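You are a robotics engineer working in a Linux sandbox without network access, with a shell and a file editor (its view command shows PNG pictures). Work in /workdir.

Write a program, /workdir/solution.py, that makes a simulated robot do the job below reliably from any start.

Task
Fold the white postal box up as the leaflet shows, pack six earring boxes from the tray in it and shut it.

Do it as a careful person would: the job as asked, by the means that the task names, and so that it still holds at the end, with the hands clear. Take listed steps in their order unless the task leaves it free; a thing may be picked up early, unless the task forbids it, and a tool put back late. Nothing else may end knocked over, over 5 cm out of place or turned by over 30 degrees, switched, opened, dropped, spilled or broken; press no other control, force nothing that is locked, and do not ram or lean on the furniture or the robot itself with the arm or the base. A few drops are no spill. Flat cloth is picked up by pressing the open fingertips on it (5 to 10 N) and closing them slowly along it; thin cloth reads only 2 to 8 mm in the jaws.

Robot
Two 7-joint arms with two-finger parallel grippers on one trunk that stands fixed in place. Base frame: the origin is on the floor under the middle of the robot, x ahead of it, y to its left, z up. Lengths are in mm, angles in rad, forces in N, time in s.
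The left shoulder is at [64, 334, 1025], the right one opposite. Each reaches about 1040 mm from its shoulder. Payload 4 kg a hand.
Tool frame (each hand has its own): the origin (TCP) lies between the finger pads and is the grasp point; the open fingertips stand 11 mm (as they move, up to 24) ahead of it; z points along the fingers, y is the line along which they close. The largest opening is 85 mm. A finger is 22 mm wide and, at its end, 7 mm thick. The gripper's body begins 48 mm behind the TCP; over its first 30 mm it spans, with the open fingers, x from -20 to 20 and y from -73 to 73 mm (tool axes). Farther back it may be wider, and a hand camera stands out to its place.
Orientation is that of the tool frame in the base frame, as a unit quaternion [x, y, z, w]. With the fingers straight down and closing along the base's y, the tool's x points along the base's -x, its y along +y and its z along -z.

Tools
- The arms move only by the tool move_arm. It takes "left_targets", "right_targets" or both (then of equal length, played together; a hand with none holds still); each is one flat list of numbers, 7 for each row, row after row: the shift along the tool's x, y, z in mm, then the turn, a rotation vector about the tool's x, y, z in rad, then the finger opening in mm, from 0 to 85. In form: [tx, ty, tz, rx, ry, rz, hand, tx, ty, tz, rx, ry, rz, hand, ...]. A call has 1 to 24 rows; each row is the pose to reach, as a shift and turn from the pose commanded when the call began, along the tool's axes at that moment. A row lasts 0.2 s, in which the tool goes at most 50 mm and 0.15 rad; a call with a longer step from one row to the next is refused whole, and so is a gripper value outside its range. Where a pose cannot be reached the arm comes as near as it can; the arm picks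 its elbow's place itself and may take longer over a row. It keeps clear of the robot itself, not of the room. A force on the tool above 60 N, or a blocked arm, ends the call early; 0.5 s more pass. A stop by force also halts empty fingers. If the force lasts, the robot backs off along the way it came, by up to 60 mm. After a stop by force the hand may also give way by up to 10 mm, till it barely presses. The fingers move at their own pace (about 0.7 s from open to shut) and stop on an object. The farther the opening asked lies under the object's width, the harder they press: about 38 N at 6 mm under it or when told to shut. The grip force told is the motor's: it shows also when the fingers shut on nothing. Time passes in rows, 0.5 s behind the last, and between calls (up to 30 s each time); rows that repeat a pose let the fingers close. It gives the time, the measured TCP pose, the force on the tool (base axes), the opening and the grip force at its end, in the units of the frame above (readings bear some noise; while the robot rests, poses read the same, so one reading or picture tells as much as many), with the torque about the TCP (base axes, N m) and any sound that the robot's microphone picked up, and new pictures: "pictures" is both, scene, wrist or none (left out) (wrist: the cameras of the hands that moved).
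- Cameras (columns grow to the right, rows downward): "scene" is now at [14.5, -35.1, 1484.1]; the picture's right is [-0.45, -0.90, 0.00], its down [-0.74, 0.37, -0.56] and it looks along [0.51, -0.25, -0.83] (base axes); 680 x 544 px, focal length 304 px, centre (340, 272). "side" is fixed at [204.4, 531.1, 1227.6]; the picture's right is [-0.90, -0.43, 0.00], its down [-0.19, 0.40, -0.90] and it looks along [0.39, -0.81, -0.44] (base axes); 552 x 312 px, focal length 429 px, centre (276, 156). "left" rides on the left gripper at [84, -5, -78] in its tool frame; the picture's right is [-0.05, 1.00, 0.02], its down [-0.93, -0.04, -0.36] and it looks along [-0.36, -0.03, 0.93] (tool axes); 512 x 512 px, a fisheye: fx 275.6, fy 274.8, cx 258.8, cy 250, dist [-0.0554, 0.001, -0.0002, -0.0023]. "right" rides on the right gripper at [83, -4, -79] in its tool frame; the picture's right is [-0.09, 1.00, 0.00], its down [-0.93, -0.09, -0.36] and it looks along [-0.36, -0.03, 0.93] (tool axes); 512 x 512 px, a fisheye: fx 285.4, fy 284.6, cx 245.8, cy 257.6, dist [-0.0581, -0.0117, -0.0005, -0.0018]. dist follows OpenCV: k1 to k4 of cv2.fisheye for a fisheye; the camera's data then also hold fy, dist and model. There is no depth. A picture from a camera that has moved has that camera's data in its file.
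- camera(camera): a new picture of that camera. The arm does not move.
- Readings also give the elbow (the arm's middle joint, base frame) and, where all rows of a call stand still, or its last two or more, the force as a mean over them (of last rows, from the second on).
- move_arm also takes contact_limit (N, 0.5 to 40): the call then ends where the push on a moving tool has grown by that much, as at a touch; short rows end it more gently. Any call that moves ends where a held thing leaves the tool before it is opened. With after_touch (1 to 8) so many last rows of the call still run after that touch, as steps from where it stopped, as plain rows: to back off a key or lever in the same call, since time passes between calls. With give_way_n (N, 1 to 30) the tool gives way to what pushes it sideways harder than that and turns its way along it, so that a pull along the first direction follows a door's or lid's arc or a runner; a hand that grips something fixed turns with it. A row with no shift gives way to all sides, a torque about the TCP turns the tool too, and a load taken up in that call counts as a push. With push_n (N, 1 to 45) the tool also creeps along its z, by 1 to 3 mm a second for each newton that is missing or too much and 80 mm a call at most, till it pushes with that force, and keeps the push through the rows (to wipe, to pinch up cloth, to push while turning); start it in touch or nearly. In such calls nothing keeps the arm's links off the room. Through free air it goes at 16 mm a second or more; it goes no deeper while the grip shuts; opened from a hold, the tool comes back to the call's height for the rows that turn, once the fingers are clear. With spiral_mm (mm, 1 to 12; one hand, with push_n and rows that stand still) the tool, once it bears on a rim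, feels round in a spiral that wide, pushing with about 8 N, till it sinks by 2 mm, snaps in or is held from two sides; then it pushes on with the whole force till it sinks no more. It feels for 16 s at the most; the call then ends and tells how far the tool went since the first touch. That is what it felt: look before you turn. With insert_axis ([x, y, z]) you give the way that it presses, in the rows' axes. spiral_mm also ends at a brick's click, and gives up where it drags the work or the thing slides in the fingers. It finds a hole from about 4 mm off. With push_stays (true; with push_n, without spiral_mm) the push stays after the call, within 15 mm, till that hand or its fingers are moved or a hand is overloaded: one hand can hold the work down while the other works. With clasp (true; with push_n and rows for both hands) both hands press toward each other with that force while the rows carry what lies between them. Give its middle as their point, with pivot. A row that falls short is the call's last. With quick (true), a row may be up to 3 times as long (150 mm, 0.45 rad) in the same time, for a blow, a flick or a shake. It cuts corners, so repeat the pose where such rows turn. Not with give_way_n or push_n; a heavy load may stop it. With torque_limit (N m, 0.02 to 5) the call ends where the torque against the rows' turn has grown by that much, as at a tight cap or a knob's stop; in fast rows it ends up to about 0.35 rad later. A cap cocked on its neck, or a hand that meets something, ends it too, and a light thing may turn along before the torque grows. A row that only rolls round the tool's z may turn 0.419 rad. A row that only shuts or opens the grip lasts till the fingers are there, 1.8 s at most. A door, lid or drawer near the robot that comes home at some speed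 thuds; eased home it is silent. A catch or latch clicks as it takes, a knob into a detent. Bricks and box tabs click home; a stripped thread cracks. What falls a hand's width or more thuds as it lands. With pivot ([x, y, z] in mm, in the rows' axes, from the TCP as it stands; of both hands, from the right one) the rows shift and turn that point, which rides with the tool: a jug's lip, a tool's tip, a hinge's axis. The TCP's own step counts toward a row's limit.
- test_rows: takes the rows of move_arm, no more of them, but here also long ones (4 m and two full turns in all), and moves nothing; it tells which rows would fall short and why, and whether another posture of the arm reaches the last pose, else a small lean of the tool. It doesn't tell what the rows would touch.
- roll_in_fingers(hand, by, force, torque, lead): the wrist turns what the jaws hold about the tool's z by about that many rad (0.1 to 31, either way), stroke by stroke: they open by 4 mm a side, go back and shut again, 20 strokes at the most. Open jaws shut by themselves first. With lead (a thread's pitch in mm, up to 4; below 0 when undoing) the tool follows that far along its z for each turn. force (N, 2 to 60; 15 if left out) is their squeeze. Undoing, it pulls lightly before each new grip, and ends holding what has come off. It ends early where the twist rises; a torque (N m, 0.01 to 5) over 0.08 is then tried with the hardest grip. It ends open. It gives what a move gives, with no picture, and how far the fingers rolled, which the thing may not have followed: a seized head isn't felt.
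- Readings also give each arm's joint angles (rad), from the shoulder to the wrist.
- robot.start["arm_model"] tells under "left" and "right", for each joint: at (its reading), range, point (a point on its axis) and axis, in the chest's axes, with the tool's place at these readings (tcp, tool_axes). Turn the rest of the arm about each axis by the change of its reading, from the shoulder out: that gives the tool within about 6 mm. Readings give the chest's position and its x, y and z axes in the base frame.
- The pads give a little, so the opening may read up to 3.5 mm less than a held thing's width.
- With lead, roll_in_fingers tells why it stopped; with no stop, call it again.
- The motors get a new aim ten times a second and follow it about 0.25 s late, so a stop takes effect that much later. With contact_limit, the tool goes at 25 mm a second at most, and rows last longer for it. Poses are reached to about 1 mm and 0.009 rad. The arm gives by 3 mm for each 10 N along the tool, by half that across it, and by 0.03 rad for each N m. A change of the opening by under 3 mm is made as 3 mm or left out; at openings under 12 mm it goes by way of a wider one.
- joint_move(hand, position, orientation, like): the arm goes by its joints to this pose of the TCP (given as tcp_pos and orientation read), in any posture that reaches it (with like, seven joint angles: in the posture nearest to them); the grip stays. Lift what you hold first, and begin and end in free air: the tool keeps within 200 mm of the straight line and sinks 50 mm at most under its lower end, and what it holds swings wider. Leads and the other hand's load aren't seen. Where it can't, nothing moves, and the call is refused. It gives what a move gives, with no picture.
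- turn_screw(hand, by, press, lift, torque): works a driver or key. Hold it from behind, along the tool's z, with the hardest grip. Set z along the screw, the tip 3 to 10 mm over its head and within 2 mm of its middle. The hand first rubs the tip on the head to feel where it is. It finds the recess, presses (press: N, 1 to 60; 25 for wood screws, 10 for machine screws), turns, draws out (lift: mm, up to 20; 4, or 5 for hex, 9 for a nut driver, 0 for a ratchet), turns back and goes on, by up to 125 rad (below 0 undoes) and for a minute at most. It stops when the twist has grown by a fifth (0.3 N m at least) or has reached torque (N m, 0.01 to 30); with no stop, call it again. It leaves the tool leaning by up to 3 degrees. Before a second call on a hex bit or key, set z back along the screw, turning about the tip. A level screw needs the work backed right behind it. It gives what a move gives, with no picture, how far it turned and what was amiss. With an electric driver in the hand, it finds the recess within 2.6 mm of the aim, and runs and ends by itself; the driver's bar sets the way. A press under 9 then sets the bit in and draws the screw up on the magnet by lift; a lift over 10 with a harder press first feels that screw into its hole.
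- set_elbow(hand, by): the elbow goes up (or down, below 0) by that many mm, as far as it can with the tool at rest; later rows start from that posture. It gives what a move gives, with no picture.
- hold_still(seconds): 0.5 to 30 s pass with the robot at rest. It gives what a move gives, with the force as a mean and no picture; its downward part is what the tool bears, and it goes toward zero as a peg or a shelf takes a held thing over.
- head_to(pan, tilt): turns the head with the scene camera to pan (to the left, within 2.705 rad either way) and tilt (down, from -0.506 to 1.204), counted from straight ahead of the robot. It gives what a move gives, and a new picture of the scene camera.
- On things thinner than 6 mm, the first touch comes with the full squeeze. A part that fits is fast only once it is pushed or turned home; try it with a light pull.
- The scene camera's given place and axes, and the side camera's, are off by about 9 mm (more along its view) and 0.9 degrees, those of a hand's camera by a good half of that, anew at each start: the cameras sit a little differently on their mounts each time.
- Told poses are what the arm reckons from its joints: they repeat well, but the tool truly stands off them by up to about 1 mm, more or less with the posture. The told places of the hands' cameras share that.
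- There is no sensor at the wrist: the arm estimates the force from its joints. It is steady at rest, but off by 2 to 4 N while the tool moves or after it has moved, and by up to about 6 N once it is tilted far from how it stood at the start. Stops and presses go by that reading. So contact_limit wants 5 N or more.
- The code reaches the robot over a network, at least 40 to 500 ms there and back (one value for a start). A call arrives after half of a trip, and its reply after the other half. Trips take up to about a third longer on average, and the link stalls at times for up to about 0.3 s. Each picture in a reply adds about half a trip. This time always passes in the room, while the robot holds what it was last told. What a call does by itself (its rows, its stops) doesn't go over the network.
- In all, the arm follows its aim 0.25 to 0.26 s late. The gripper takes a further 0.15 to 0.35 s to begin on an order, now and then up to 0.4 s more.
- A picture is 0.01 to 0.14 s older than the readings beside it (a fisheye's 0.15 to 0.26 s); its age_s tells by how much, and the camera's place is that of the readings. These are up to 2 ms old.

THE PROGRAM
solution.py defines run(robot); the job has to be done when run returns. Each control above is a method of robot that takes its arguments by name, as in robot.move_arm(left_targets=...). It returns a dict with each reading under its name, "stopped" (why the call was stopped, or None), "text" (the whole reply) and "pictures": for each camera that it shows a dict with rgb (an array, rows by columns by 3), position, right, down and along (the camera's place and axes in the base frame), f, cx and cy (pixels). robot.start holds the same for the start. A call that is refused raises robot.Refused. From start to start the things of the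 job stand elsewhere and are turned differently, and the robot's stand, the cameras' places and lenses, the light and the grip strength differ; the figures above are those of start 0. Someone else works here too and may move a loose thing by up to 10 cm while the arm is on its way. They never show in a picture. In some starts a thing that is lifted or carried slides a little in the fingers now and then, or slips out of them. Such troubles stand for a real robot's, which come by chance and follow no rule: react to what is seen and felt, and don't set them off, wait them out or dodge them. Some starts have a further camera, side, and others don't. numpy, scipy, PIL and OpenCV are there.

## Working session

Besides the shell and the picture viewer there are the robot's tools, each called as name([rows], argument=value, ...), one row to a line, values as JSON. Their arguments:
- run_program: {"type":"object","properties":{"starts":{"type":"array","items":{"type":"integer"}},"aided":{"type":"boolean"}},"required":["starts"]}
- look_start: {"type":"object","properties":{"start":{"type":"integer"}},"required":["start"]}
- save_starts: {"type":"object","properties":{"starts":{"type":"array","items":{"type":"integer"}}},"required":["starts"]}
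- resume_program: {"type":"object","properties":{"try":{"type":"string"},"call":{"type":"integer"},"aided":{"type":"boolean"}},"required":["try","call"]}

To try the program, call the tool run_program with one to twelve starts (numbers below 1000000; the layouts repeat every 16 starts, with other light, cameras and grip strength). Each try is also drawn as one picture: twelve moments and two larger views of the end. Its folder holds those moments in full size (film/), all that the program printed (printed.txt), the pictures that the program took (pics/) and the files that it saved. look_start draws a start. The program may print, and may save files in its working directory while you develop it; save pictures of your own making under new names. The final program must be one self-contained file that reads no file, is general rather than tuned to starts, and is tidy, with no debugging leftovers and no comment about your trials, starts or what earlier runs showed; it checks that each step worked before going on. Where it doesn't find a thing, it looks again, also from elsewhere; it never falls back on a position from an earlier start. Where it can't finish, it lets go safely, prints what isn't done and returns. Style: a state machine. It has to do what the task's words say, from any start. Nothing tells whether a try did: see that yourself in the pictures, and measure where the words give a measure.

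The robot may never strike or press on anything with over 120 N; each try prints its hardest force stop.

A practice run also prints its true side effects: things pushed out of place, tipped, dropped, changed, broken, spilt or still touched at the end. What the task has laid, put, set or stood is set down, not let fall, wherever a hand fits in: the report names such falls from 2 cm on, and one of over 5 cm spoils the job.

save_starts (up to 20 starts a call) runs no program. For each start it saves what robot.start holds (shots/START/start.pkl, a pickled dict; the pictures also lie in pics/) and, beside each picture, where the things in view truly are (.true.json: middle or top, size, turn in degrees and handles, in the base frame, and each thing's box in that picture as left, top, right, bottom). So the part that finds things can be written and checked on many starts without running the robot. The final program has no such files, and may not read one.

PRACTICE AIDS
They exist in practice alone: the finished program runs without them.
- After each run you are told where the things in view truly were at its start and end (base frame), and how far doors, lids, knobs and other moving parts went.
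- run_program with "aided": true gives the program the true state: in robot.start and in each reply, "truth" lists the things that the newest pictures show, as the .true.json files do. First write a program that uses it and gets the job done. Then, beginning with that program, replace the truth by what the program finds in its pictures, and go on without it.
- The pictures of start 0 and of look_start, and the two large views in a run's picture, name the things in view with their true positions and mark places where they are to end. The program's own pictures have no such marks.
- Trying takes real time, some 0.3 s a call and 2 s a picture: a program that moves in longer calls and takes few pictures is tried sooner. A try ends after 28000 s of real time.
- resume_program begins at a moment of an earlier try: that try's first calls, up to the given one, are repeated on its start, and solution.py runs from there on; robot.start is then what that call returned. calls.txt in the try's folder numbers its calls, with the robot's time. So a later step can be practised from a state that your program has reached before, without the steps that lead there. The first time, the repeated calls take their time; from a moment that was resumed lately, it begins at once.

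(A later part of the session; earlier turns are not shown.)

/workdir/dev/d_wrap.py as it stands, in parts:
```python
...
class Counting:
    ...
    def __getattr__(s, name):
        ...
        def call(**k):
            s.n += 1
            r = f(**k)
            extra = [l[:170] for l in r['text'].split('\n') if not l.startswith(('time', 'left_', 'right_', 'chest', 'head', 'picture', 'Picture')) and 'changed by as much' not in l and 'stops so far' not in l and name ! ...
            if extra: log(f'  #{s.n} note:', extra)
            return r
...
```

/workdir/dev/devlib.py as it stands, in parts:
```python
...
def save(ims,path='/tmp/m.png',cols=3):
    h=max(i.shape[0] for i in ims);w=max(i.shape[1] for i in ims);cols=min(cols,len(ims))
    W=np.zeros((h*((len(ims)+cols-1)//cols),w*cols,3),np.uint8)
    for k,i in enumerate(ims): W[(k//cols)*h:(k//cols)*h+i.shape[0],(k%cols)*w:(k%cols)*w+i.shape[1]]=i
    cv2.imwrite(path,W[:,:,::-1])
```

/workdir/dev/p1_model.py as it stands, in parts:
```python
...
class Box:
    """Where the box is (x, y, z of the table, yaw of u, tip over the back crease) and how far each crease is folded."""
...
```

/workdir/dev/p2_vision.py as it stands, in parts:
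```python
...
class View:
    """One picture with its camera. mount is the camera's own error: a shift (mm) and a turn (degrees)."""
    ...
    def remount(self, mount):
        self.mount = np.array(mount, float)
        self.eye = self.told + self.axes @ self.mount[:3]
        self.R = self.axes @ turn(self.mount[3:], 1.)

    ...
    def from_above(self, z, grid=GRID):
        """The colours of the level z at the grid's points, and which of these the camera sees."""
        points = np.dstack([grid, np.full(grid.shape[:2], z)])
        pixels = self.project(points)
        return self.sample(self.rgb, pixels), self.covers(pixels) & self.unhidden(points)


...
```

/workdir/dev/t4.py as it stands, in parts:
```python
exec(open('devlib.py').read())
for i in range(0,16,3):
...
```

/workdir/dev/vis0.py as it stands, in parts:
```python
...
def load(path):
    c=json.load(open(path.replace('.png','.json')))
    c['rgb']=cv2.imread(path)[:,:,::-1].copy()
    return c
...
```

```bash
cd /workdir/runs; for i in $(seq 0 15); do echo "== $i"; cat 04[12]_start$i/log.txt | grep -v STATE | cut -c1-150; done
```

```text
== 0
  #1 note: ["left joints allow a turn about the tool's z of: [3.316, -3.84]", "right joints allow a turn about the tool's z of: [1.396, -4.887]"]
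  #2 note: ["left joints allow a turn about the tool's z of: [4.363, -2.793]", "right joints allow a turn about the tool's z of: [1.745, -4.538]"]
#4 t=8 found score=0.69 share=0.89 ERR 4.8,-4.1,-0.1
  #5 note: ["left joints allow a turn about the tool's z of: [2.443, -4.712]"]
  #6 note: ["left joints allow a turn about the tool's z of: [1.222, -5.061]"]
  #8 note: ["left joints allow a turn about the tool's z of: [3.491, -2.967]"]
  #10 note: ["left joints allow a turn about the tool's z of: [0.0, 0.0]"]
  #12 note: ["left joints allow a turn about the tool's z of: [5.585, -0.873]"]
  #13 note: ["left joints allow a turn about the tool's z of: [5.585, -0.873]"]
  #14 note: ["left joints allow a turn about the tool's z of: [5.585, -0.873]"]
#14 t=34 touch z=743.1 | l [58.1 -1.3 18.4] e=[ 1.  -0.6  2.9] f=[-0.8  0.1  5.3] g=0.0
  #15 note: ["left joints allow a turn about the tool's z of: [4.363, -2.793]"]
  #16 note: ["right joints allow a turn about the tool's z of: [5.411, -2.443]"]
  #17 note: ["right joints allow a turn about the tool's z of: [6.109, -1.396]"]
  #19 note: ["right joints allow a turn about the tool's z of: [4.189, -3.84]"]
  #21 note: ["right joints allow a turn about the tool's z of: [1.92, -5.76]"]
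  #23 note: ["right joints allow a turn about the tool's z of: [1.92, -5.76]"]
  #24 note: ["right joints allow a turn about the tool's z of: [1.92, -5.76]"]
  #25 note: ["right joints allow a turn about the tool's z of: [1.92, -5.76]"]
#25 t=58 touch z=742.1 | r [56.  -0.9 17.4] e=[0.1 0.1 2.9] f=[-0.8 -0.5  7. ] g=0.0
  #26 note: ["right joints allow a turn about the tool's z of: [1.745, -4.363]"]
#27 t=62 calibrated share=0.85 ERR 0.5,-0.5,-0.1
== 1
  #1 note: ["left joints allow a turn about the tool's z of: [3.316, -2.793]", "right joints allow a turn about the tool's z of: [1.222, -4.887]"]
  #2 note: ["left joints allow a turn about the tool's z of: [4.363, -1.745]", "right joints allow a turn about the tool's z of: [1.571, -5.76]"]
#4 t=8 found score=0.79 share=0.86 ERR 6.7,-3.3,0.5
  #5 note: ["left joints allow a turn about the tool's z of: [2.618, -4.712]"]
  #6 note: ["left joints allow a turn about the tool's z of: [1.571, -5.236]"]
  #8 note: ["left joints allow a turn about the tool's z of: [3.84, -3.142]"]
  #10 note: ["left joints allow a turn about the tool's z of: [5.76, -0.873]"]
  #12 note: ["left joints allow a turn about the tool's z of: [5.934, -1.047]"]
  #13 note: ["left joints allow a turn about the tool's z of: [5.934, -1.047]"]
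  #14 note: ["left joints allow a turn about the tool's z of: [5.934, -1.047]"]
#14 t=36 touch z=737.3 | l [57.1 -0.2 -0.8] e=[ 0.1 -0.2  2.8] f=[-0.6  0.4  4.2] g=0.0 || {x=413.0}
  #15 note: ["left joints allow a turn about the tool's z of: [4.363, -2.793]"]
  #16 note: ["right joints allow a turn about the tool's z of: [5.585, -2.618]"]
  #17 note: ["right joints allow a turn about the tool's z of: [6.283, -1.745]"]
  #19 note: ["right joints allow a turn about the tool's z of: [3.142, -4.014]"]
  #21 note: ["right joints allow a turn about the tool's z of: [1.92, -6.109]"]
  #23 note: ["right joints allow a turn about the tool's z of: [2.094, -6.109]"]
  #24 note: ["right joints allow a turn about the tool's z of: [2.094, -6.109]"]
  #25 note: ["right joints allow a turn about the tool's z of: [2.094, -6.109]"]
#25 t=64 touch z=736.6 | r [56.6  0.2 -1.5] e=[0.  0.1 2.9] f=[-1.  -1.6  6.1] g=0.0
  #26 note: ["right joints allow a turn about the tool's z of: [1.571, -5.76]"]
#27 t=67 calibrated share=0.82 ERR 0.2,-1.0,0.2
== 2
  #1 note: ["left joints allow a turn about the tool's z of: [3.316, -4.014]", "right joints allow a turn about the tool's z of: [2.443, -4.887]"]
  #2 note: ["left joints allow a turn about the tool's z of: [4.363, -2.793]", "right joints allow a turn about the tool's z of: [2.793, -4.363]"]
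#4 t=8 found score=0.76 share=0.84 ERR 9.9,0.3,-0.3
  #5 note: ["left joints allow a turn about the tool's z of: [2.618, -4.887]"]
  #6 note: ["left joints allow a turn about the tool's z of: [1.396, -5.411]"]
  #8 note: ["left joints allow a turn about the tool's z of: [3.84, -3.316]"]
  #10 note: ["left joints allow a turn about the tool's z of: [5.76, -1.047]"]
  #12 note: ["left joints allow a turn about the tool's z of: [5.934, -1.396]"]
  #13 note: ["left joints allow a turn about the tool's z of: [5.934, -1.396]"]
  #14 note: ["left joints allow a turn about the tool's z of: [5.934, -1.396]"]
#14 t=38 touch z=732.4 | l [56.5  0.5 -6.8] e=[ 0.2 -0.3  2.9] f=[-1.8  1.5  6.4] g=0.0 || {x=431.0}
  #15 note: ["left joints allow a turn about the tool's z of: [4.363, -2.793]"]
  #16 note: ["right joints allow a turn about the tool's z of: [5.411, -2.618]"]
  #17 note: ["right joints allow a turn about the tool's z of: [5.934, -1.571]"]
  #19 note: ["right joints allow a turn about the tool's z of: [4.014, -4.014]"]
  #21 note: ["right joints allow a turn about the tool's z of: [1.571, -5.934]"]
  #23 note: ["right joints allow a turn about the tool's z of: [1.745, -5.934]"]
  #24 note: ["right joints allow a turn about the tool's z of: [1.745, -5.934]"]
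  #25 note: ["right joints allow a turn about the tool's z of: [1.745, -5.934]"]
#25 t=65 touch z=732.8 | r [56.6  0.1 -6.4] e=[-0.   0.3  2.9] f=[-4.4 -1.3  8. ] g=0.0
  #26 note: ["right joints allow a turn about the tool's z of: [2.793, -4.363]"]
#27 t=68 calibrated share=0.86 ERR -0.1,0.5,0.1
== 3
  #1 note: ["left joints allow a turn about the tool's z of: [3.491, -2.793]", "right joints allow a turn about the tool's z of: [2.443, -4.887]"]
  #2 note: ["left joints allow a turn about the tool's z of: [4.363, -1.745]", "right joints allow a turn about the tool's z of: [1.745, -4.363]"]
#4 t=8 found score=0.73 share=0.95 ERR -0.5,-2.6,-0.3
  #5 note: ["left joints allow a turn about the tool's z of: [2.793, -5.236]"]
  #6 note: ["left joints allow a turn about the tool's z of: [1.745, -5.934]"]
  #8 note: ["left joints allow a turn about the tool's z of: [4.189, -4.014]"]
  #10 note: ["left joints allow a turn about the tool's z of: [6.109, -1.571]"]
  #12 note: ["left joints allow a turn about the tool's z of: [6.109, -1.745]"]
  #13 note: ["left joints allow a turn about the tool's z of: [6.109, -1.745]"]
  #14 note: ["left joints allow a turn about the tool's z of: [6.109, -1.745]"]
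#14 t=36 touch z=736.1 | l [57.9 -0.5 11.8] e=[ 0.  -0.1  2.9] f=[-0.4  0.3  6.3] g=0.0
  #15 note: ["left joints allow a turn about the tool's z of: [4.363, -2.793]"]
  #16 note: ["right joints allow a turn about the tool's z of: [5.061, -2.793]"]
  #17 note: ["right joints allow a turn about the tool's z of: [5.585, -1.745]"]
  #19 note: ["right joints allow a turn about the tool's z of: [3.665, -4.014]"]
  #21 note: ["right joints allow a turn about the tool's z of: [1.222, -5.934]"]
  #23 note: ["right joints allow a turn about the tool's z of: [1.396, -6.109]"]
  #24 note: ["right joints allow a turn about the tool's z of: [1.396, -6.109]"]
  #25 note: ["right joints allow a turn about the tool's z of: [1.396, -6.109]"]
#25 t=63 touch z=735.9 | r [57.4  0.  11.6] e=[0.  0.  2.9] f=[-1.2 -1.4  5.2] g=0.0
  #26 note: ["right joints allow a turn about the tool's z of: [2.793, -4.363]"]
#27 t=67 calibrated share=0.89 ERR 0.4,0.1,0.2
== 4
  #1 note: ["left joints allow a turn about the tool's z of: [3.316, -3.84]", "right joints allow a turn about the tool's z of: [1.396, -4.887]"]
  #2 note: ["left joints allow a turn about the tool's z of: [4.363, -2.793]", "right joints allow a turn about the tool's z of: [1.745, -4.538]"]
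#4 t=8 found score=0.72 share=0.95 ERR 4.0,-2.0,0.2
  #5 note: ["left joints allow a turn about the tool's z of: [2.967, -4.712]"]
  #6 note: ["left joints allow a turn about the tool's z of: [1.745, -5.236]"]
  #8 note: ["left joints allow a turn about the tool's z of: [4.014, -3.142]"]
  #10 note: ["left joints allow a turn about the tool's z of: [5.76, -0.873]"]
  #12 note: ["left joints allow a turn about the tool's z of: [6.109, -1.047]"]
  #13 note: ["left joints allow a turn about the tool's z of: [6.109, -1.222]"]
  #14 note: ["left joints allow a turn about the tool's z of: [6.109, -1.222]"]
#14 t=38 touch z=729.5 | l [56.8  0.3  8.6] e=[ 0.2 -0.5  2.7] f=[-1.7  0.8  7.3] g=0.0
  #15 note: ["left joints allow a turn about the tool's z of: [4.363, -2.793]"]
  #16 note: ["right joints allow a turn about the tool's z of: [5.76, -2.793]"]
  #17 note: ["right joints allow a turn about the tool's z of: [6.283, -1.92]"]
  #19 note: ["right joints allow a turn about the tool's z of: [3.316, -4.363]"]
  #21 note: ["right joints allow a turn about the tool's z of: [2.094, -6.283]"]
  #23 note: ["right joints allow a turn about the tool's z of: [2.094, -6.283]"]
  #24 note: ["right joints allow a turn about the tool's z of: [2.094, -6.283]"]
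  #25 note: ["right joints allow a turn about the tool's z of: [2.094, -6.283]"]
#25 t=66 touch z=729.7 | r [56.6 -0.2  8.8] e=[0.  0.  2.8] f=[-0.7  0.   5.2] g=0.0
  #26 note: ["right joints allow a turn about the tool's z of: [1.745, -4.538]"]
#27 t=70 calibrated share=0.89 ERR 0.2,-0.6,0.6
== 5
  #1 note: ["left joints allow a turn about the tool's z of: [3.316, -3.84]", "right joints allow a turn about the tool's z of: [2.443, -4.887]"]
  #2 note: ["left joints allow a turn about the tool's z of: [4.363, -2.793]", "right joints allow a turn about the tool's z of: [1.745, -4.538]"]
#4 t=8 found score=0.66 share=0.89 ERR -3.7,-6.7,0.4
  #5 note: ["left joints allow a turn about the tool's z of: [2.269, -4.712]"]
  #6 note: ["left joints allow a turn about the tool's z of: [1.222, -5.236]"]
  #8 note: ["left joints allow a turn about the tool's z of: [3.316, -3.316]"]
  #10 note: ["left joints allow a turn about the tool's z of: [5.411, -0.873]"]
  #12 note: ["left joints allow a turn about the tool's z of: [5.585, -1.047]"]
  #13 note: ["left joints allow a turn about the tool's z of: [5.585, -1.222]"]
  #14 note: ["left joints allow a turn about the tool's z of: [5.585, -1.222]"]
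#14 t=34 touch z=732.4 | l [56.8  0.1  1.5] e=[ 0.7 -0.5  3.1] f=[-1.3  1.9  4.1] g=0.0
  #15 note: ["left joints allow a turn about the tool's z of: [4.363, -2.793]"]
  #16 note: ["right joints allow a turn about the tool's z of: [5.236, -2.269]"]
  #17 note: ["right joints allow a turn about the tool's z of: [5.76, -1.222]"]
  #19 note: ["right joints allow a turn about the tool's z of: [3.84, -3.665]"]
  #21 note: ["right joints allow a turn about the tool's z of: [1.571, -5.585]"]
  #23 note: ["right joints allow a turn about the tool's z of: [1.745, -5.76]"]
  #24 note: ["right joints allow a turn about the tool's z of: [1.745, -5.76]"]
  #25 note: ["right joints allow a turn about the tool's z of: [1.745, -5.76]"]
#25 t=60 touch z=731.8 | r [57.3  1.   0.9] e=[0.8 0.2 2.9] f=[-1.2  0.1  5.2] g=0.0
  #26 note: ["right joints allow a turn about the tool's z of: [1.745, -4.363]"]
#27 t=64 calibrated share=0.83 ERR 0.5,0.1,0.1
== 6
  #1 note: ["left joints allow a turn about the tool's z of: [3.316, -4.014]", "right joints allow a turn about the tool's z of: [1.396, -4.887]"]
  #2 note: ["left joints allow a turn about the tool's z of: [4.363, -2.793]", "right joints allow a turn about the tool's z of: [1.745, -4.538]"]
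#4 t=8 found score=0.79 share=0.87 ERR -14.7,-3.2,0.4
  #5 note: ["left joints allow a turn about the tool's z of: [2.618, -5.061]"]
  #6 note: ["left joints allow a turn about the tool's z of: [1.571, -5.76]"]
  #8 note: ["left joints allow a turn about the tool's z of: [4.014, -3.665]"]
  #10 note: ["left joints allow a turn about the tool's z of: [5.934, -1.396]"]
  #12 note: ["left joints allow a turn about the tool's z of: [5.934, -1.571]"]
  #13 note: ["left joints allow a turn about the tool's z of: [5.934, -1.571]"]
  #14 note: ["left joints allow a turn about the tool's z of: [5.934, -1.571]"]
#14 t=34 touch z=734.2 | l [56.8  0.5 19.8] e=[0.  0.  2.8] f=[-1.2  0.8  6.4] g=0.0
  #15 note: ["left joints allow a turn about the tool's z of: [4.363, -2.793]"]
  #16 note: ["right joints allow a turn about the tool's z of: [5.236, -2.793]"]
  #17 note: ["right joints allow a turn about the tool's z of: [5.76, -1.745]"]
  #19 note: ["right joints allow a turn about the tool's z of: [3.84, -4.014]"]
  #21 note: ["right joints allow a turn about the tool's z of: [1.571, -5.934]"]
  #23 note: ["right joints allow a turn about the tool's z of: [1.571, -6.109]"]
  #24 note: ["right joints allow a turn about the tool's z of: [1.745, -6.109]"]
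  #25 note: ["right joints allow a turn about the tool's z of: [1.745, -6.109]"]
#25 t=59 touch z=734.2 | r [56.8  0.2 19.8] e=[0.1 0.2 2.9] f=[-1.7 -1.5  7.5] g=0.0
  #26 note: ["right joints allow a turn about the tool's z of: [2.793, -4.363]"]
#27 t=63 calibrated share=0.86 ERR 0.6,-0.5,-0.4
== 7
  #1 note: ["left joints allow a turn about the tool's z of: [3.316, -3.84]", "right joints allow a turn about the tool's z of: [2.443, -4.887]"]
  #2 note: ["left joints allow a turn about the tool's z of: [4.363, -2.793]", "right joints allow a turn about the tool's z of: [1.745, -4.363]"]
#4 t=8 found score=0.79 share=0.86 ERR 2.3,2.7,0.6
  #5 note: ["left joints allow a turn about the tool's z of: [2.269, -4.887]"]
  #6 note: ["left joints allow a turn about the tool's z of: [1.047, -5.411]"]
  #8 note: ["left joints allow a turn about the tool's z of: [3.316, -3.491]"]
  #10 note: ["left joints allow a turn about the tool's z of: [5.236, -1.047]"]
  #12 note: ["left joints allow a turn about the tool's z of: [5.411, -1.222]"]
  #13 note: ["left joints allow a turn about the tool's z of: [5.585, -1.396]"]
  #14 note: ["left joints allow a turn about the tool's z of: [5.585, -1.396]"]
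#14 t=34 touch z=732.8 | l [56.3  0.7 11.5] e=[0.1 0.  2.9] f=[-1.   2.   3.3] g=0.0
  #15 note: ["left joints allow a turn about the tool's z of: [4.363, -2.793]"]
  #16 note: ["right joints allow a turn about the tool's z of: [4.887, -2.269]"]
  #17 note: ["right joints allow a turn about the tool's z of: [5.585, -1.222]"]
  #19 note: ["right joints allow a turn about the tool's z of: [3.491, -3.491]"]
  #21 note: ["right joints allow a turn about the tool's z of: [1.222, -5.585]"]
  #23 note: ["right joints allow a turn about the tool's z of: [1.396, -5.585]"]
  #24 note: ["right joints allow a turn about the tool's z of: [1.571, -5.585]"]
  #25 note: ["right joints allow a turn about the tool's z of: [1.571, -5.585]"]
#25 t=60 touch z=731.6 | r [56.2  0.2 10.3] e=[0.6 0.1 2.9] f=[-2.5 -1.3  4.9] g=0.0
  #26 note: ["right joints allow a turn about the tool's z of: [1.745, -4.363]"]
#27 t=64 calibrated share=0.81 ERR 0.0,0.4,-0.2
== 8
  #1 note: ["left joints allow a turn about the tool's z of: [3.316, -2.967]", "right joints allow a turn about the tool's z of: [2.443, -4.887]"]
  #2 note: ["left joints allow a turn about the tool's z of: [4.363, -2.793]", "right joints allow a turn about the tool's z of: [1.745, -4.363]"]
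#4 t=8 found score=0.69 share=0.88 ERR 5.5,10.9,1.4
  #5 note: ["left joints allow a turn about the tool's z of: [2.443, -4.712]"]
  #6 note: ["left joints allow a turn about the tool's z of: [1.222, -5.236]"]
  #8 note: ["left joints allow a turn about the tool's z of: [3.491, -3.316]"]
  #10 note: ["left joints allow a turn about the tool's z of: [5.411, -1.047]"]
  #12 note: ["left joints allow a turn about the tool's z of: [5.585, -1.222]"]
  #13 note: ["left joints allow a turn about the tool's z of: [5.76, -1.222]"]
  #14 note: ["left joints allow a turn about the tool's z of: [5.76, -1.222]"]
#14 t=33 touch z=733.2 | l [56.4 -0.1  1.9] e=[0.  0.  2.9] f=[-2.4  1.3  5.5] g=0.0
  #15 note: ["left joints allow a turn about the tool's z of: [4.363, -2.793]"]
  #16 note: ["right joints allow a turn about the tool's z of: [5.061, -2.443]"]
  #17 note: ["right joints allow a turn about the tool's z of: [5.76, -1.222]"]
  #19 note: ["right joints allow a turn about the tool's z of: [3.84, -3.665]"]
  #21 note: ["right joints allow a turn about the tool's z of: [1.396, -5.585]"]
  #23 note: ["right joints allow a turn about the tool's z of: [1.571, -5.76]"]
  #24 note: ["right joints allow a turn about the tool's z of: [1.571, -5.76]"]
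  #25 note: ["right joints allow a turn about the tool's z of: [1.571, -5.76]"]
#25 t=58 touch z=733.1 | r [56.6  0.5  1.8] e=[0.  0.  2.9] f=[-2.1 -1.   4.6] g=0.0
  #26 note: ["right joints allow a turn about the tool's z of: [2.793, -4.363]"]
#27 t=62 calibrated share=0.87 ERR 0.5,0.2,0.4
== 9
  #1 note: ["left joints allow a turn about the tool's z of: [3.316, -3.84]", "right joints allow a turn about the tool's z of: [1.396, -5.934]"]
  #2 note: ["left joints allow a turn about the tool's z of: [4.363, -2.793]", "right joints allow a turn about the tool's z of: [1.745, -4.538]"]
#4 t=8 found score=0.79 share=0.91 ERR 5.9,10.6,-0.2
  #5 note: ["left joints allow a turn about the tool's z of: [2.793, -4.887]"]
  #6 note: ["left joints allow a turn about the tool's z of: [1.571, -5.411]"]
  #8 note: ["left joints allow a turn about the tool's z of: [4.014, -3.316]"]
  #10 note: ["left joints allow a turn about the tool's z of: [5.76, -1.047]"]
  #12 note: ["left joints allow a turn about the tool's z of: [5.934, -1.222]"]
  #13 note: ["left joints allow a turn about the tool's z of: [5.934, -1.222]"]
  #14 note: ["left joints allow a turn about the tool's z of: [5.934, -1.222]"]
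#14 t=34 touch z=736.6 | l [57.8  0.2 14.7] e=[ 0.2 -0.2  2.9] f=[-0.9  1.9  5.4] g=0.0
  #15 note: ["left joints allow a turn about the tool's z of: [4.363, -2.793]"]
  #16 note: ["right joints allow a turn about the tool's z of: [5.411, -2.793]"]
  #17 note: ["right joints allow a turn about the tool's z of: [6.109, -1.745]"]
  #19 note: ["right joints allow a turn about the tool's z of: [4.189, -4.189]"]
  #21 note: ["right joints allow a turn about the tool's z of: [1.745, -6.109]"]
  #23 note: ["right joints allow a turn about the tool's z of: [1.92, -6.109]"]
  #24 note: ["right joints allow a turn about the tool's z of: [1.92, -6.109]"]
  #25 note: ["right joints allow a turn about the tool's z of: [1.92, -6.109]"]
#25 t=60 touch z=736.8 | r [56.8 -0.7 14.9] e=[0.  0.1 2.9] f=[-3.3 -2.9  7. ] g=0.0
  #26 note: ["right joints allow a turn about the tool's z of: [1.745, -4.363]"]
#27 t=63 calibrated share=0.84 ERR 1.3,-0.3,-0.1
== 10
  #1 note: ["left joints allow a turn about the tool's z of: [3.316, -4.014]", "right joints allow a turn about the tool's z of: [2.269, -4.887]"]
  #2 note: ["left joints allow a turn about the tool's z of: [4.363, -2.793]", "right joints allow a turn about the tool's z of: [2.793, -4.363]"]
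#4 t=8 found score=0.77 share=0.92 ERR -0.2,16.1,0.8
  #5 note: ["left joints allow a turn about the tool's z of: [2.618, -5.061]"]
  #6 note: ["left joints allow a turn about the tool's z of: [1.571, -5.76]"]
  #8 note: ["left joints allow a turn about the tool's z of: [3.84, -3.665]"]
  #10 note: ["left joints allow a turn about the tool's z of: [5.76, -1.396]"]
  #12 note: ["left joints allow a turn about the tool's z of: [5.934, -1.571]"]
  #13 note: ["left joints allow a turn about the tool's z of: [5.934, -1.571]"]
  #14 note: ["left joints allow a turn about the tool's z of: [5.934, -1.571]"]
#14 t=36 touch z=733.8 | l [56.4 -0.  -4.9] e=[ 0.3 -0.3  2.9] f=[-2.3  2.2  5.3] g=0.0
  #15 note: ["left joints allow a turn about the tool's z of: [4.363, -2.793]"]
  #16 note: ["right joints allow a turn about the tool's z of: [5.061, -2.618]"]
  #17 note: ["right joints allow a turn about the tool's z of: [5.76, -1.396]"]
  #19 note: ["right joints allow a turn about the tool's z of: [3.665, -3.84]"]
  #21 note: ["right joints allow a turn about the tool's z of: [1.396, -5.76]"]
  #23 note: ["right joints allow a turn about the tool's z of: [1.571, -5.934]"]
  #24 note: ["right joints allow a turn about the tool's z of: [1.571, -5.934]"]
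  #25 note: ["right joints allow a turn about the tool's z of: [1.571, -5.934]"]
#25 t=62 touch z=733.7 | r [57.2  0.9 -5. ] e=[0.  0.  2.9] f=[-3.   1.9  7.7] g=0.0
  #26 note: ["right joints allow a turn about the tool's z of: [2.793, -4.363]"]
#27 t=66 calibrated share=0.86 ERR -0.5,-0.2,0.1
== 11
  #1 note: ["left joints allow a turn about the tool's z of: [3.316, -4.014]", "right joints allow a turn about the tool's z of: [1.396, -4.887]"]
  #2 note: ["left joints allow a turn about the tool's z of: [4.363, -2.793]", "right joints allow a turn about the tool's z of: [1.571, -4.538]"]
#4 t=8 found score=0.72 share=0.84 ERR 7.7,-0.8,-0.3
  #5 note: ["left joints allow a turn about the tool's z of: [2.618, -4.887]"]
  #6 note: ["left joints allow a turn about the tool's z of: [1.396, -5.411]"]
  #8 note: ["left joints allow a turn about the tool's z of: [3.665, -3.491]"]
  #10 note: ["left joints allow a turn about the tool's z of: [5.585, -1.222]"]
  #12 note: ["left joints allow a turn about the tool's z of: [5.934, -1.396]"]
  #13 note: ["left joints allow a turn about the tool's z of: [5.934, -1.396]"]
  #14 note: ["left joints allow a turn about the tool's z of: [5.934, -1.396]"]
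#14 t=35 touch z=734.8 | l [ 57.1  -0.  -19.7] e=[ 0.2 -0.1  2.9] f=[-0.4  0.2  4.8] g=0.0
  #15 note: ["left joints allow a turn about the tool's z of: [4.363, -2.793]"]
  #16 note: ["right joints allow a turn about the tool's z of: [5.236, -2.618]"]
  #17 note: ["right joints allow a turn about the tool's z of: [5.934, -1.571]"]
  #19 note: ["right joints allow a turn about the tool's z of: [4.014, -4.014]"]
  #21 note: ["right joints allow a turn about the tool's z of: [1.571, -5.934]"]
  #23 note: ["right joints allow a turn about the tool's z of: [1.745, -5.934]"]
  #24 note: ["right joints allow a turn about the tool's z of: [1.745, -6.109]"]
  #25 note: ["right joints allow a turn about the tool's z of: [1.745, -6.109]"]
#25 t=62 touch z=735.0 | r [ 57.   -0.4 -19.5] e=[0.  0.  2.9] f=[-1.3 -0.7  5. ] g=0.0
  #26 note: ["right joints allow a turn about the tool's z of: [1.745, -4.363]"]
#27 t=65 calibrated share=0.85 ERR -0.3,-0.4,0.0 || {z=736.0}
== 12
  #1 note: ["left joints allow a turn about the tool's z of: [3.316, -3.84]", "right joints allow a turn about the tool's z of: [2.443, -4.887]"]
  #2 note: ["left joints allow a turn about the tool's z of: [4.363, -2.793]", "right joints allow a turn about the tool's z of: [2.793, -4.363]"]
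#4 t=8 found score=0.80 share=0.89 ERR -1.6,9.6,-0.6
  #5 note: ["left joints allow a turn about the tool's z of: [2.443, -5.236]"]
  #6 note: ["left joints allow a turn about the tool's z of: [1.571, -5.934]"]
  #8 note: ["left joints allow a turn about the tool's z of: [4.014, -3.84]"]
  #10 note: ["left joints allow a turn about the tool's z of: [5.934, -1.571]"]
  #12 note: ["left joints allow a turn about the tool's z of: [5.934, -1.745]"]
  #13 note: ["left joints allow a turn about the tool's z of: [5.934, -1.745]"]
  #14 note: ["left joints allow a turn about the tool's z of: [5.934, -1.745]"]
#14 t=34 touch z=749.6 | l [56.8 -0.  16.4] e=[ 0.2 -0.2  3. ] f=[-2.3 -0.1  5.3] g=0.0
  #15 note: ["left joints allow a turn about the tool's z of: [4.363, -2.793]"]
  #16 note: ["right joints allow a turn about the tool's z of: [4.887, -2.618]"]
  #17 note: ["right joints allow a turn about the tool's z of: [5.585, -1.396]"]
  #19 note: ["right joints allow a turn about the tool's z of: [3.491, -3.84]"]
  #21 note: ["right joints allow a turn about the tool's z of: [1.222, -5.76]"]
  #23 note: ["right joints allow a turn about the tool's z of: [1.396, -5.934]"]
  #24 note: ["right joints allow a turn about the tool's z of: [1.396, -5.934]"]
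  #25 note: ["right joints allow a turn about the tool's z of: [1.396, -5.934]"]
#25 t=60 touch z=749.6 | r [56.9  0.8 16.4] e=[0.3 0.4 2.9] f=[-2.1 -1.9  6.2] g=0.0
  #26 note: ["right joints allow a turn about the tool's z of: [2.793, -4.363]"]
#27 t=65 calibrated share=0.89 ERR -0.6,0.4,-0.8
== 13
  #1 note: ["left joints allow a turn about the tool's z of: [3.316, -4.014]", "right joints allow a turn about the tool's z of: [2.443, -4.887]"]
  #2 note: ["left joints allow a turn about the tool's z of: [4.363, -2.793]", "right joints allow a turn about the tool's z of: [1.745, -4.363]"]
#4 t=8 found score=0.77 share=0.85 ERR 3.5,-12.4,-0.4
  #5 note: ["left joints allow a turn about the tool's z of: [2.618, -5.236]"]
  #6 note: ["left joints allow a turn about the tool's z of: [1.571, -5.76]"]
  #8 note: ["left joints allow a turn about the tool's z of: [4.014, -3.84]"]
  #10 note: ["left joints allow a turn about the tool's z of: [5.934, -1.396]"]
  #12 note: ["left joints allow a turn about the tool's z of: [5.934, -1.745]"]
  #13 note: ["left joints allow a turn about the tool's z of: [5.934, -1.745]"]
  #14 note: ["left joints allow a turn about the tool's z of: [5.934, -1.745]"]
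#14 t=34 touch z=745.2 | l [57.  -0.2 -7.9] e=[0.  0.  2.9] f=[-2.2 -2.2  3.6] g=0.0
  #15 note: ["left joints allow a turn about the tool's z of: [4.363, -2.793]"]
  #16 note: ["right joints allow a turn about the tool's z of: [5.061, -2.618]"]
  #17 note: ["right joints allow a turn about the tool's z of: [5.585, -1.571]"]
  #19 note: ["right joints allow a turn about the tool's z of: [3.665, -4.014]"]
  #21 note: ["right joints allow a turn about the tool's z of: [1.222, -5.934]"]
  #23 note: ["right joints allow a turn about the tool's z of: [1.396, -5.934]"]
  #24 note: ["right joints allow a turn about the tool's z of: [1.396, -6.109]"]
  #25 note: ["right joints allow a turn about the tool's z of: [1.396, -6.109]"]
#25 t=58 touch z=744.7 | r [56.6  0.2 -8.4] e=[0.4 0.7 2.8] f=[0.1 0.2 4.2] g=0.0
  #26 note: ["right joints allow a turn about the tool's z of: [2.793, -4.363]"]
#27 t=62 calibrated share=0.87 ERR -0.6,-0.0,-0.3
== 14
  #1 note: ["left joints allow a turn about the tool's z of: [3.316, -2.967]", "right joints allow a turn about the tool's z of: [2.269, -4.887]"]
  #2 note: ["left joints allow a turn about the tool's z of: [4.363, -1.745]", "right joints allow a turn about the tool's z of: [2.793, -4.363]"]
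#4 t=8 found score=0.74 share=0.91 ERR 4.6,-1.4,-0.7
  #5 note: ["left joints allow a turn about the tool's z of: [2.793, -5.411]"]
  #6 note: ["left joints allow a turn about the tool's z of: [1.745, -6.109]"]
  #8 note: ["left joints allow a turn about the tool's z of: [4.014, -4.189]"]
  #10 note: ["left joints allow a turn about the tool's z of: [5.934, -1.745]"]
  #12 note: ["left joints allow a turn about the tool's z of: [5.934, -1.92]"]
  #13 note: ["left joints allow a turn about the tool's z of: [6.109, -1.92]"]
  #14 note: ["left joints allow a turn about the tool's z of: [6.109, -1.92]"]
#14 t=34 touch z=746.7 | l [ 57.3  -0.1 -13.2] e=[ 0.  -0.   2.9] f=[-1.1 -0.8  6.7] g=0.0
  #15 note: ["left joints allow a turn about the tool's z of: [4.363, -2.793]"]
  #16 note: ["right joints allow a turn about the tool's z of: [4.887, -2.618]"]
  #17 note: ["right joints allow a turn about the tool's z of: [5.411, -1.396]"]
  #19 note: ["right joints allow a turn about the tool's z of: [3.316, -3.665]"]
  #21 note: ["right joints allow a turn about the tool's z of: [1.047, -5.76]"]
  #23 note: ["right joints allow a turn about the tool's z of: [1.222, -5.934]"]
  #24 note: ["right joints allow a turn about the tool's z of: [1.222, -5.934]"]
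  #25 note: ["right joints allow a turn about the tool's z of: [1.222, -5.934]"]
#25 t=59 touch z=746.8 | r [ 56.3   0.6 -13.1] e=[0.1 0.1 2.9] f=[ 0.  -0.7  4.3] g=0.0
  #26 note: ["right joints allow a turn about the tool's z of: [2.793, -4.363]"]
#27 t=62 calibrated share=0.87 ERR -0.3,-0.0,-0.5
== 15
  #1 note: ["left joints allow a turn about the tool's z of: [3.316, -2.793]", "right joints allow a turn about the tool's z of: [2.269, -4.887]"]
  #2 note: ["left joints allow a turn about the tool's z of: [4.363, -1.745]", "right joints allow a turn about the tool's z of: [2.793, -4.363]"]
#4 t=8 found score=0.77 share=0.92 ERR -9.7,-4.3,-0.5
  #5 note: ["left joints allow a turn about the tool's z of: [2.793, -5.411]"]
  #6 note: ["left joints allow a turn about the tool's z of: [1.745, -5.934]"]
  #8 note: ["left joints allow a turn about the tool's z of: [4.189, -4.014]"]
  #10 note: ["left joints allow a turn about the tool's z of: [6.109, -1.571]"]
  #12 note: ["left joints allow a turn about the tool's z of: [6.109, -1.745]"]
  #13 note: ["left joints allow a turn about the tool's z of: [6.109, -1.745]"]
  #14 note: ["left joints allow a turn about the tool's z of: [6.109, -1.745]"]
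#14 t=37 touch z=747.6 | l [56.7 -0.4 -4. ] e=[ 0.  -0.   2.9] f=[-1.8  1.4  7.6] g=0.0
  #15 note: ["left joints allow a turn about the tool's z of: [4.363, -2.793]"]
  #16 note: ["right joints allow a turn about the tool's z of: [5.061, -2.618]"]
  #17 note: ["right joints allow a turn about the tool's z of: [5.585, -1.571]"]
  #19 note: ["right joints allow a turn about the tool's z of: [3.491, -4.014]"]
  #21 note: ["right joints allow a turn about the tool's z of: [1.222, -5.934]"]
  #23 note: ["right joints allow a turn about the tool's z of: [1.396, -6.109]"]
  #24 note: ["right joints allow a turn about the tool's z of: [1.396, -6.109]"]
  #25 note: ["right joints allow a turn about the tool's z of: [1.396, -6.109]"]
#25 t=65 touch z=747.6 | r [56.3 -0.2 -4. ] e=[0.  1.1 2.6] f=[-3.5 -0.6  5.3] g=0.0
  #26 note: ["right joints allow a turn about the tool's z of: [2.793, -4.363]"]
#27 t=69 calibrated share=0.85 ERR 0.1,0.0,0.3
```

```bash
cd /workdir/dev && sed -i "s/'head', 'picture'/'head', 'left joints', 'right joints', 'picture'/" d_wrap.py && cat >> devlib.py <<'E'
import glob
def views(run):
    out=[]
    with open(f'/workdir/runs/{run}/views.pkl','rb') as f:
        while True:
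            try: d=pickle.load(f)
            except EOFError: break
            d['pic']['rgb']=cv2.imdecode(d['pic']['rgb'],1)
            d['view']=View(d['pic'],d['name'],d['mount'],d['hands'])
            out.append(d)
    return out
def states(run):
    return [(int(l.split()[0]),l.split()[1],pickle.loads(bytes.fromhex(l.split()[2]))) for l in open(f'/workdir/runs/{run}/states.txt')]
def survey(i):
    run=('041' if i<8 else '042')+f'_start{i}'
    V=views(run); S=states(run)[-1][2]
    for d in V: d['view'].remount(S['mounts'][d['name']])
    return V,Box(**S['box'])
E
cat > t5.py <<'E'
exec(open('devlib.py').read())
ims=[]
for i in range(16):
    V,box=survey(i)
    rgb,seen=V[-1]['view'].from_above(box['z'])
    im=(rgb*np.where(seen,1,0.6)[...,None]).astype(np.uint8)[::-1,::-1].copy()
    cv2.putText(im,str(i),(5,20),0,0.7,(255,255,0),2)
    ims.append(im)
save(ims,cols=4)
E
python3 t5.py
```

```text
(no output)
```

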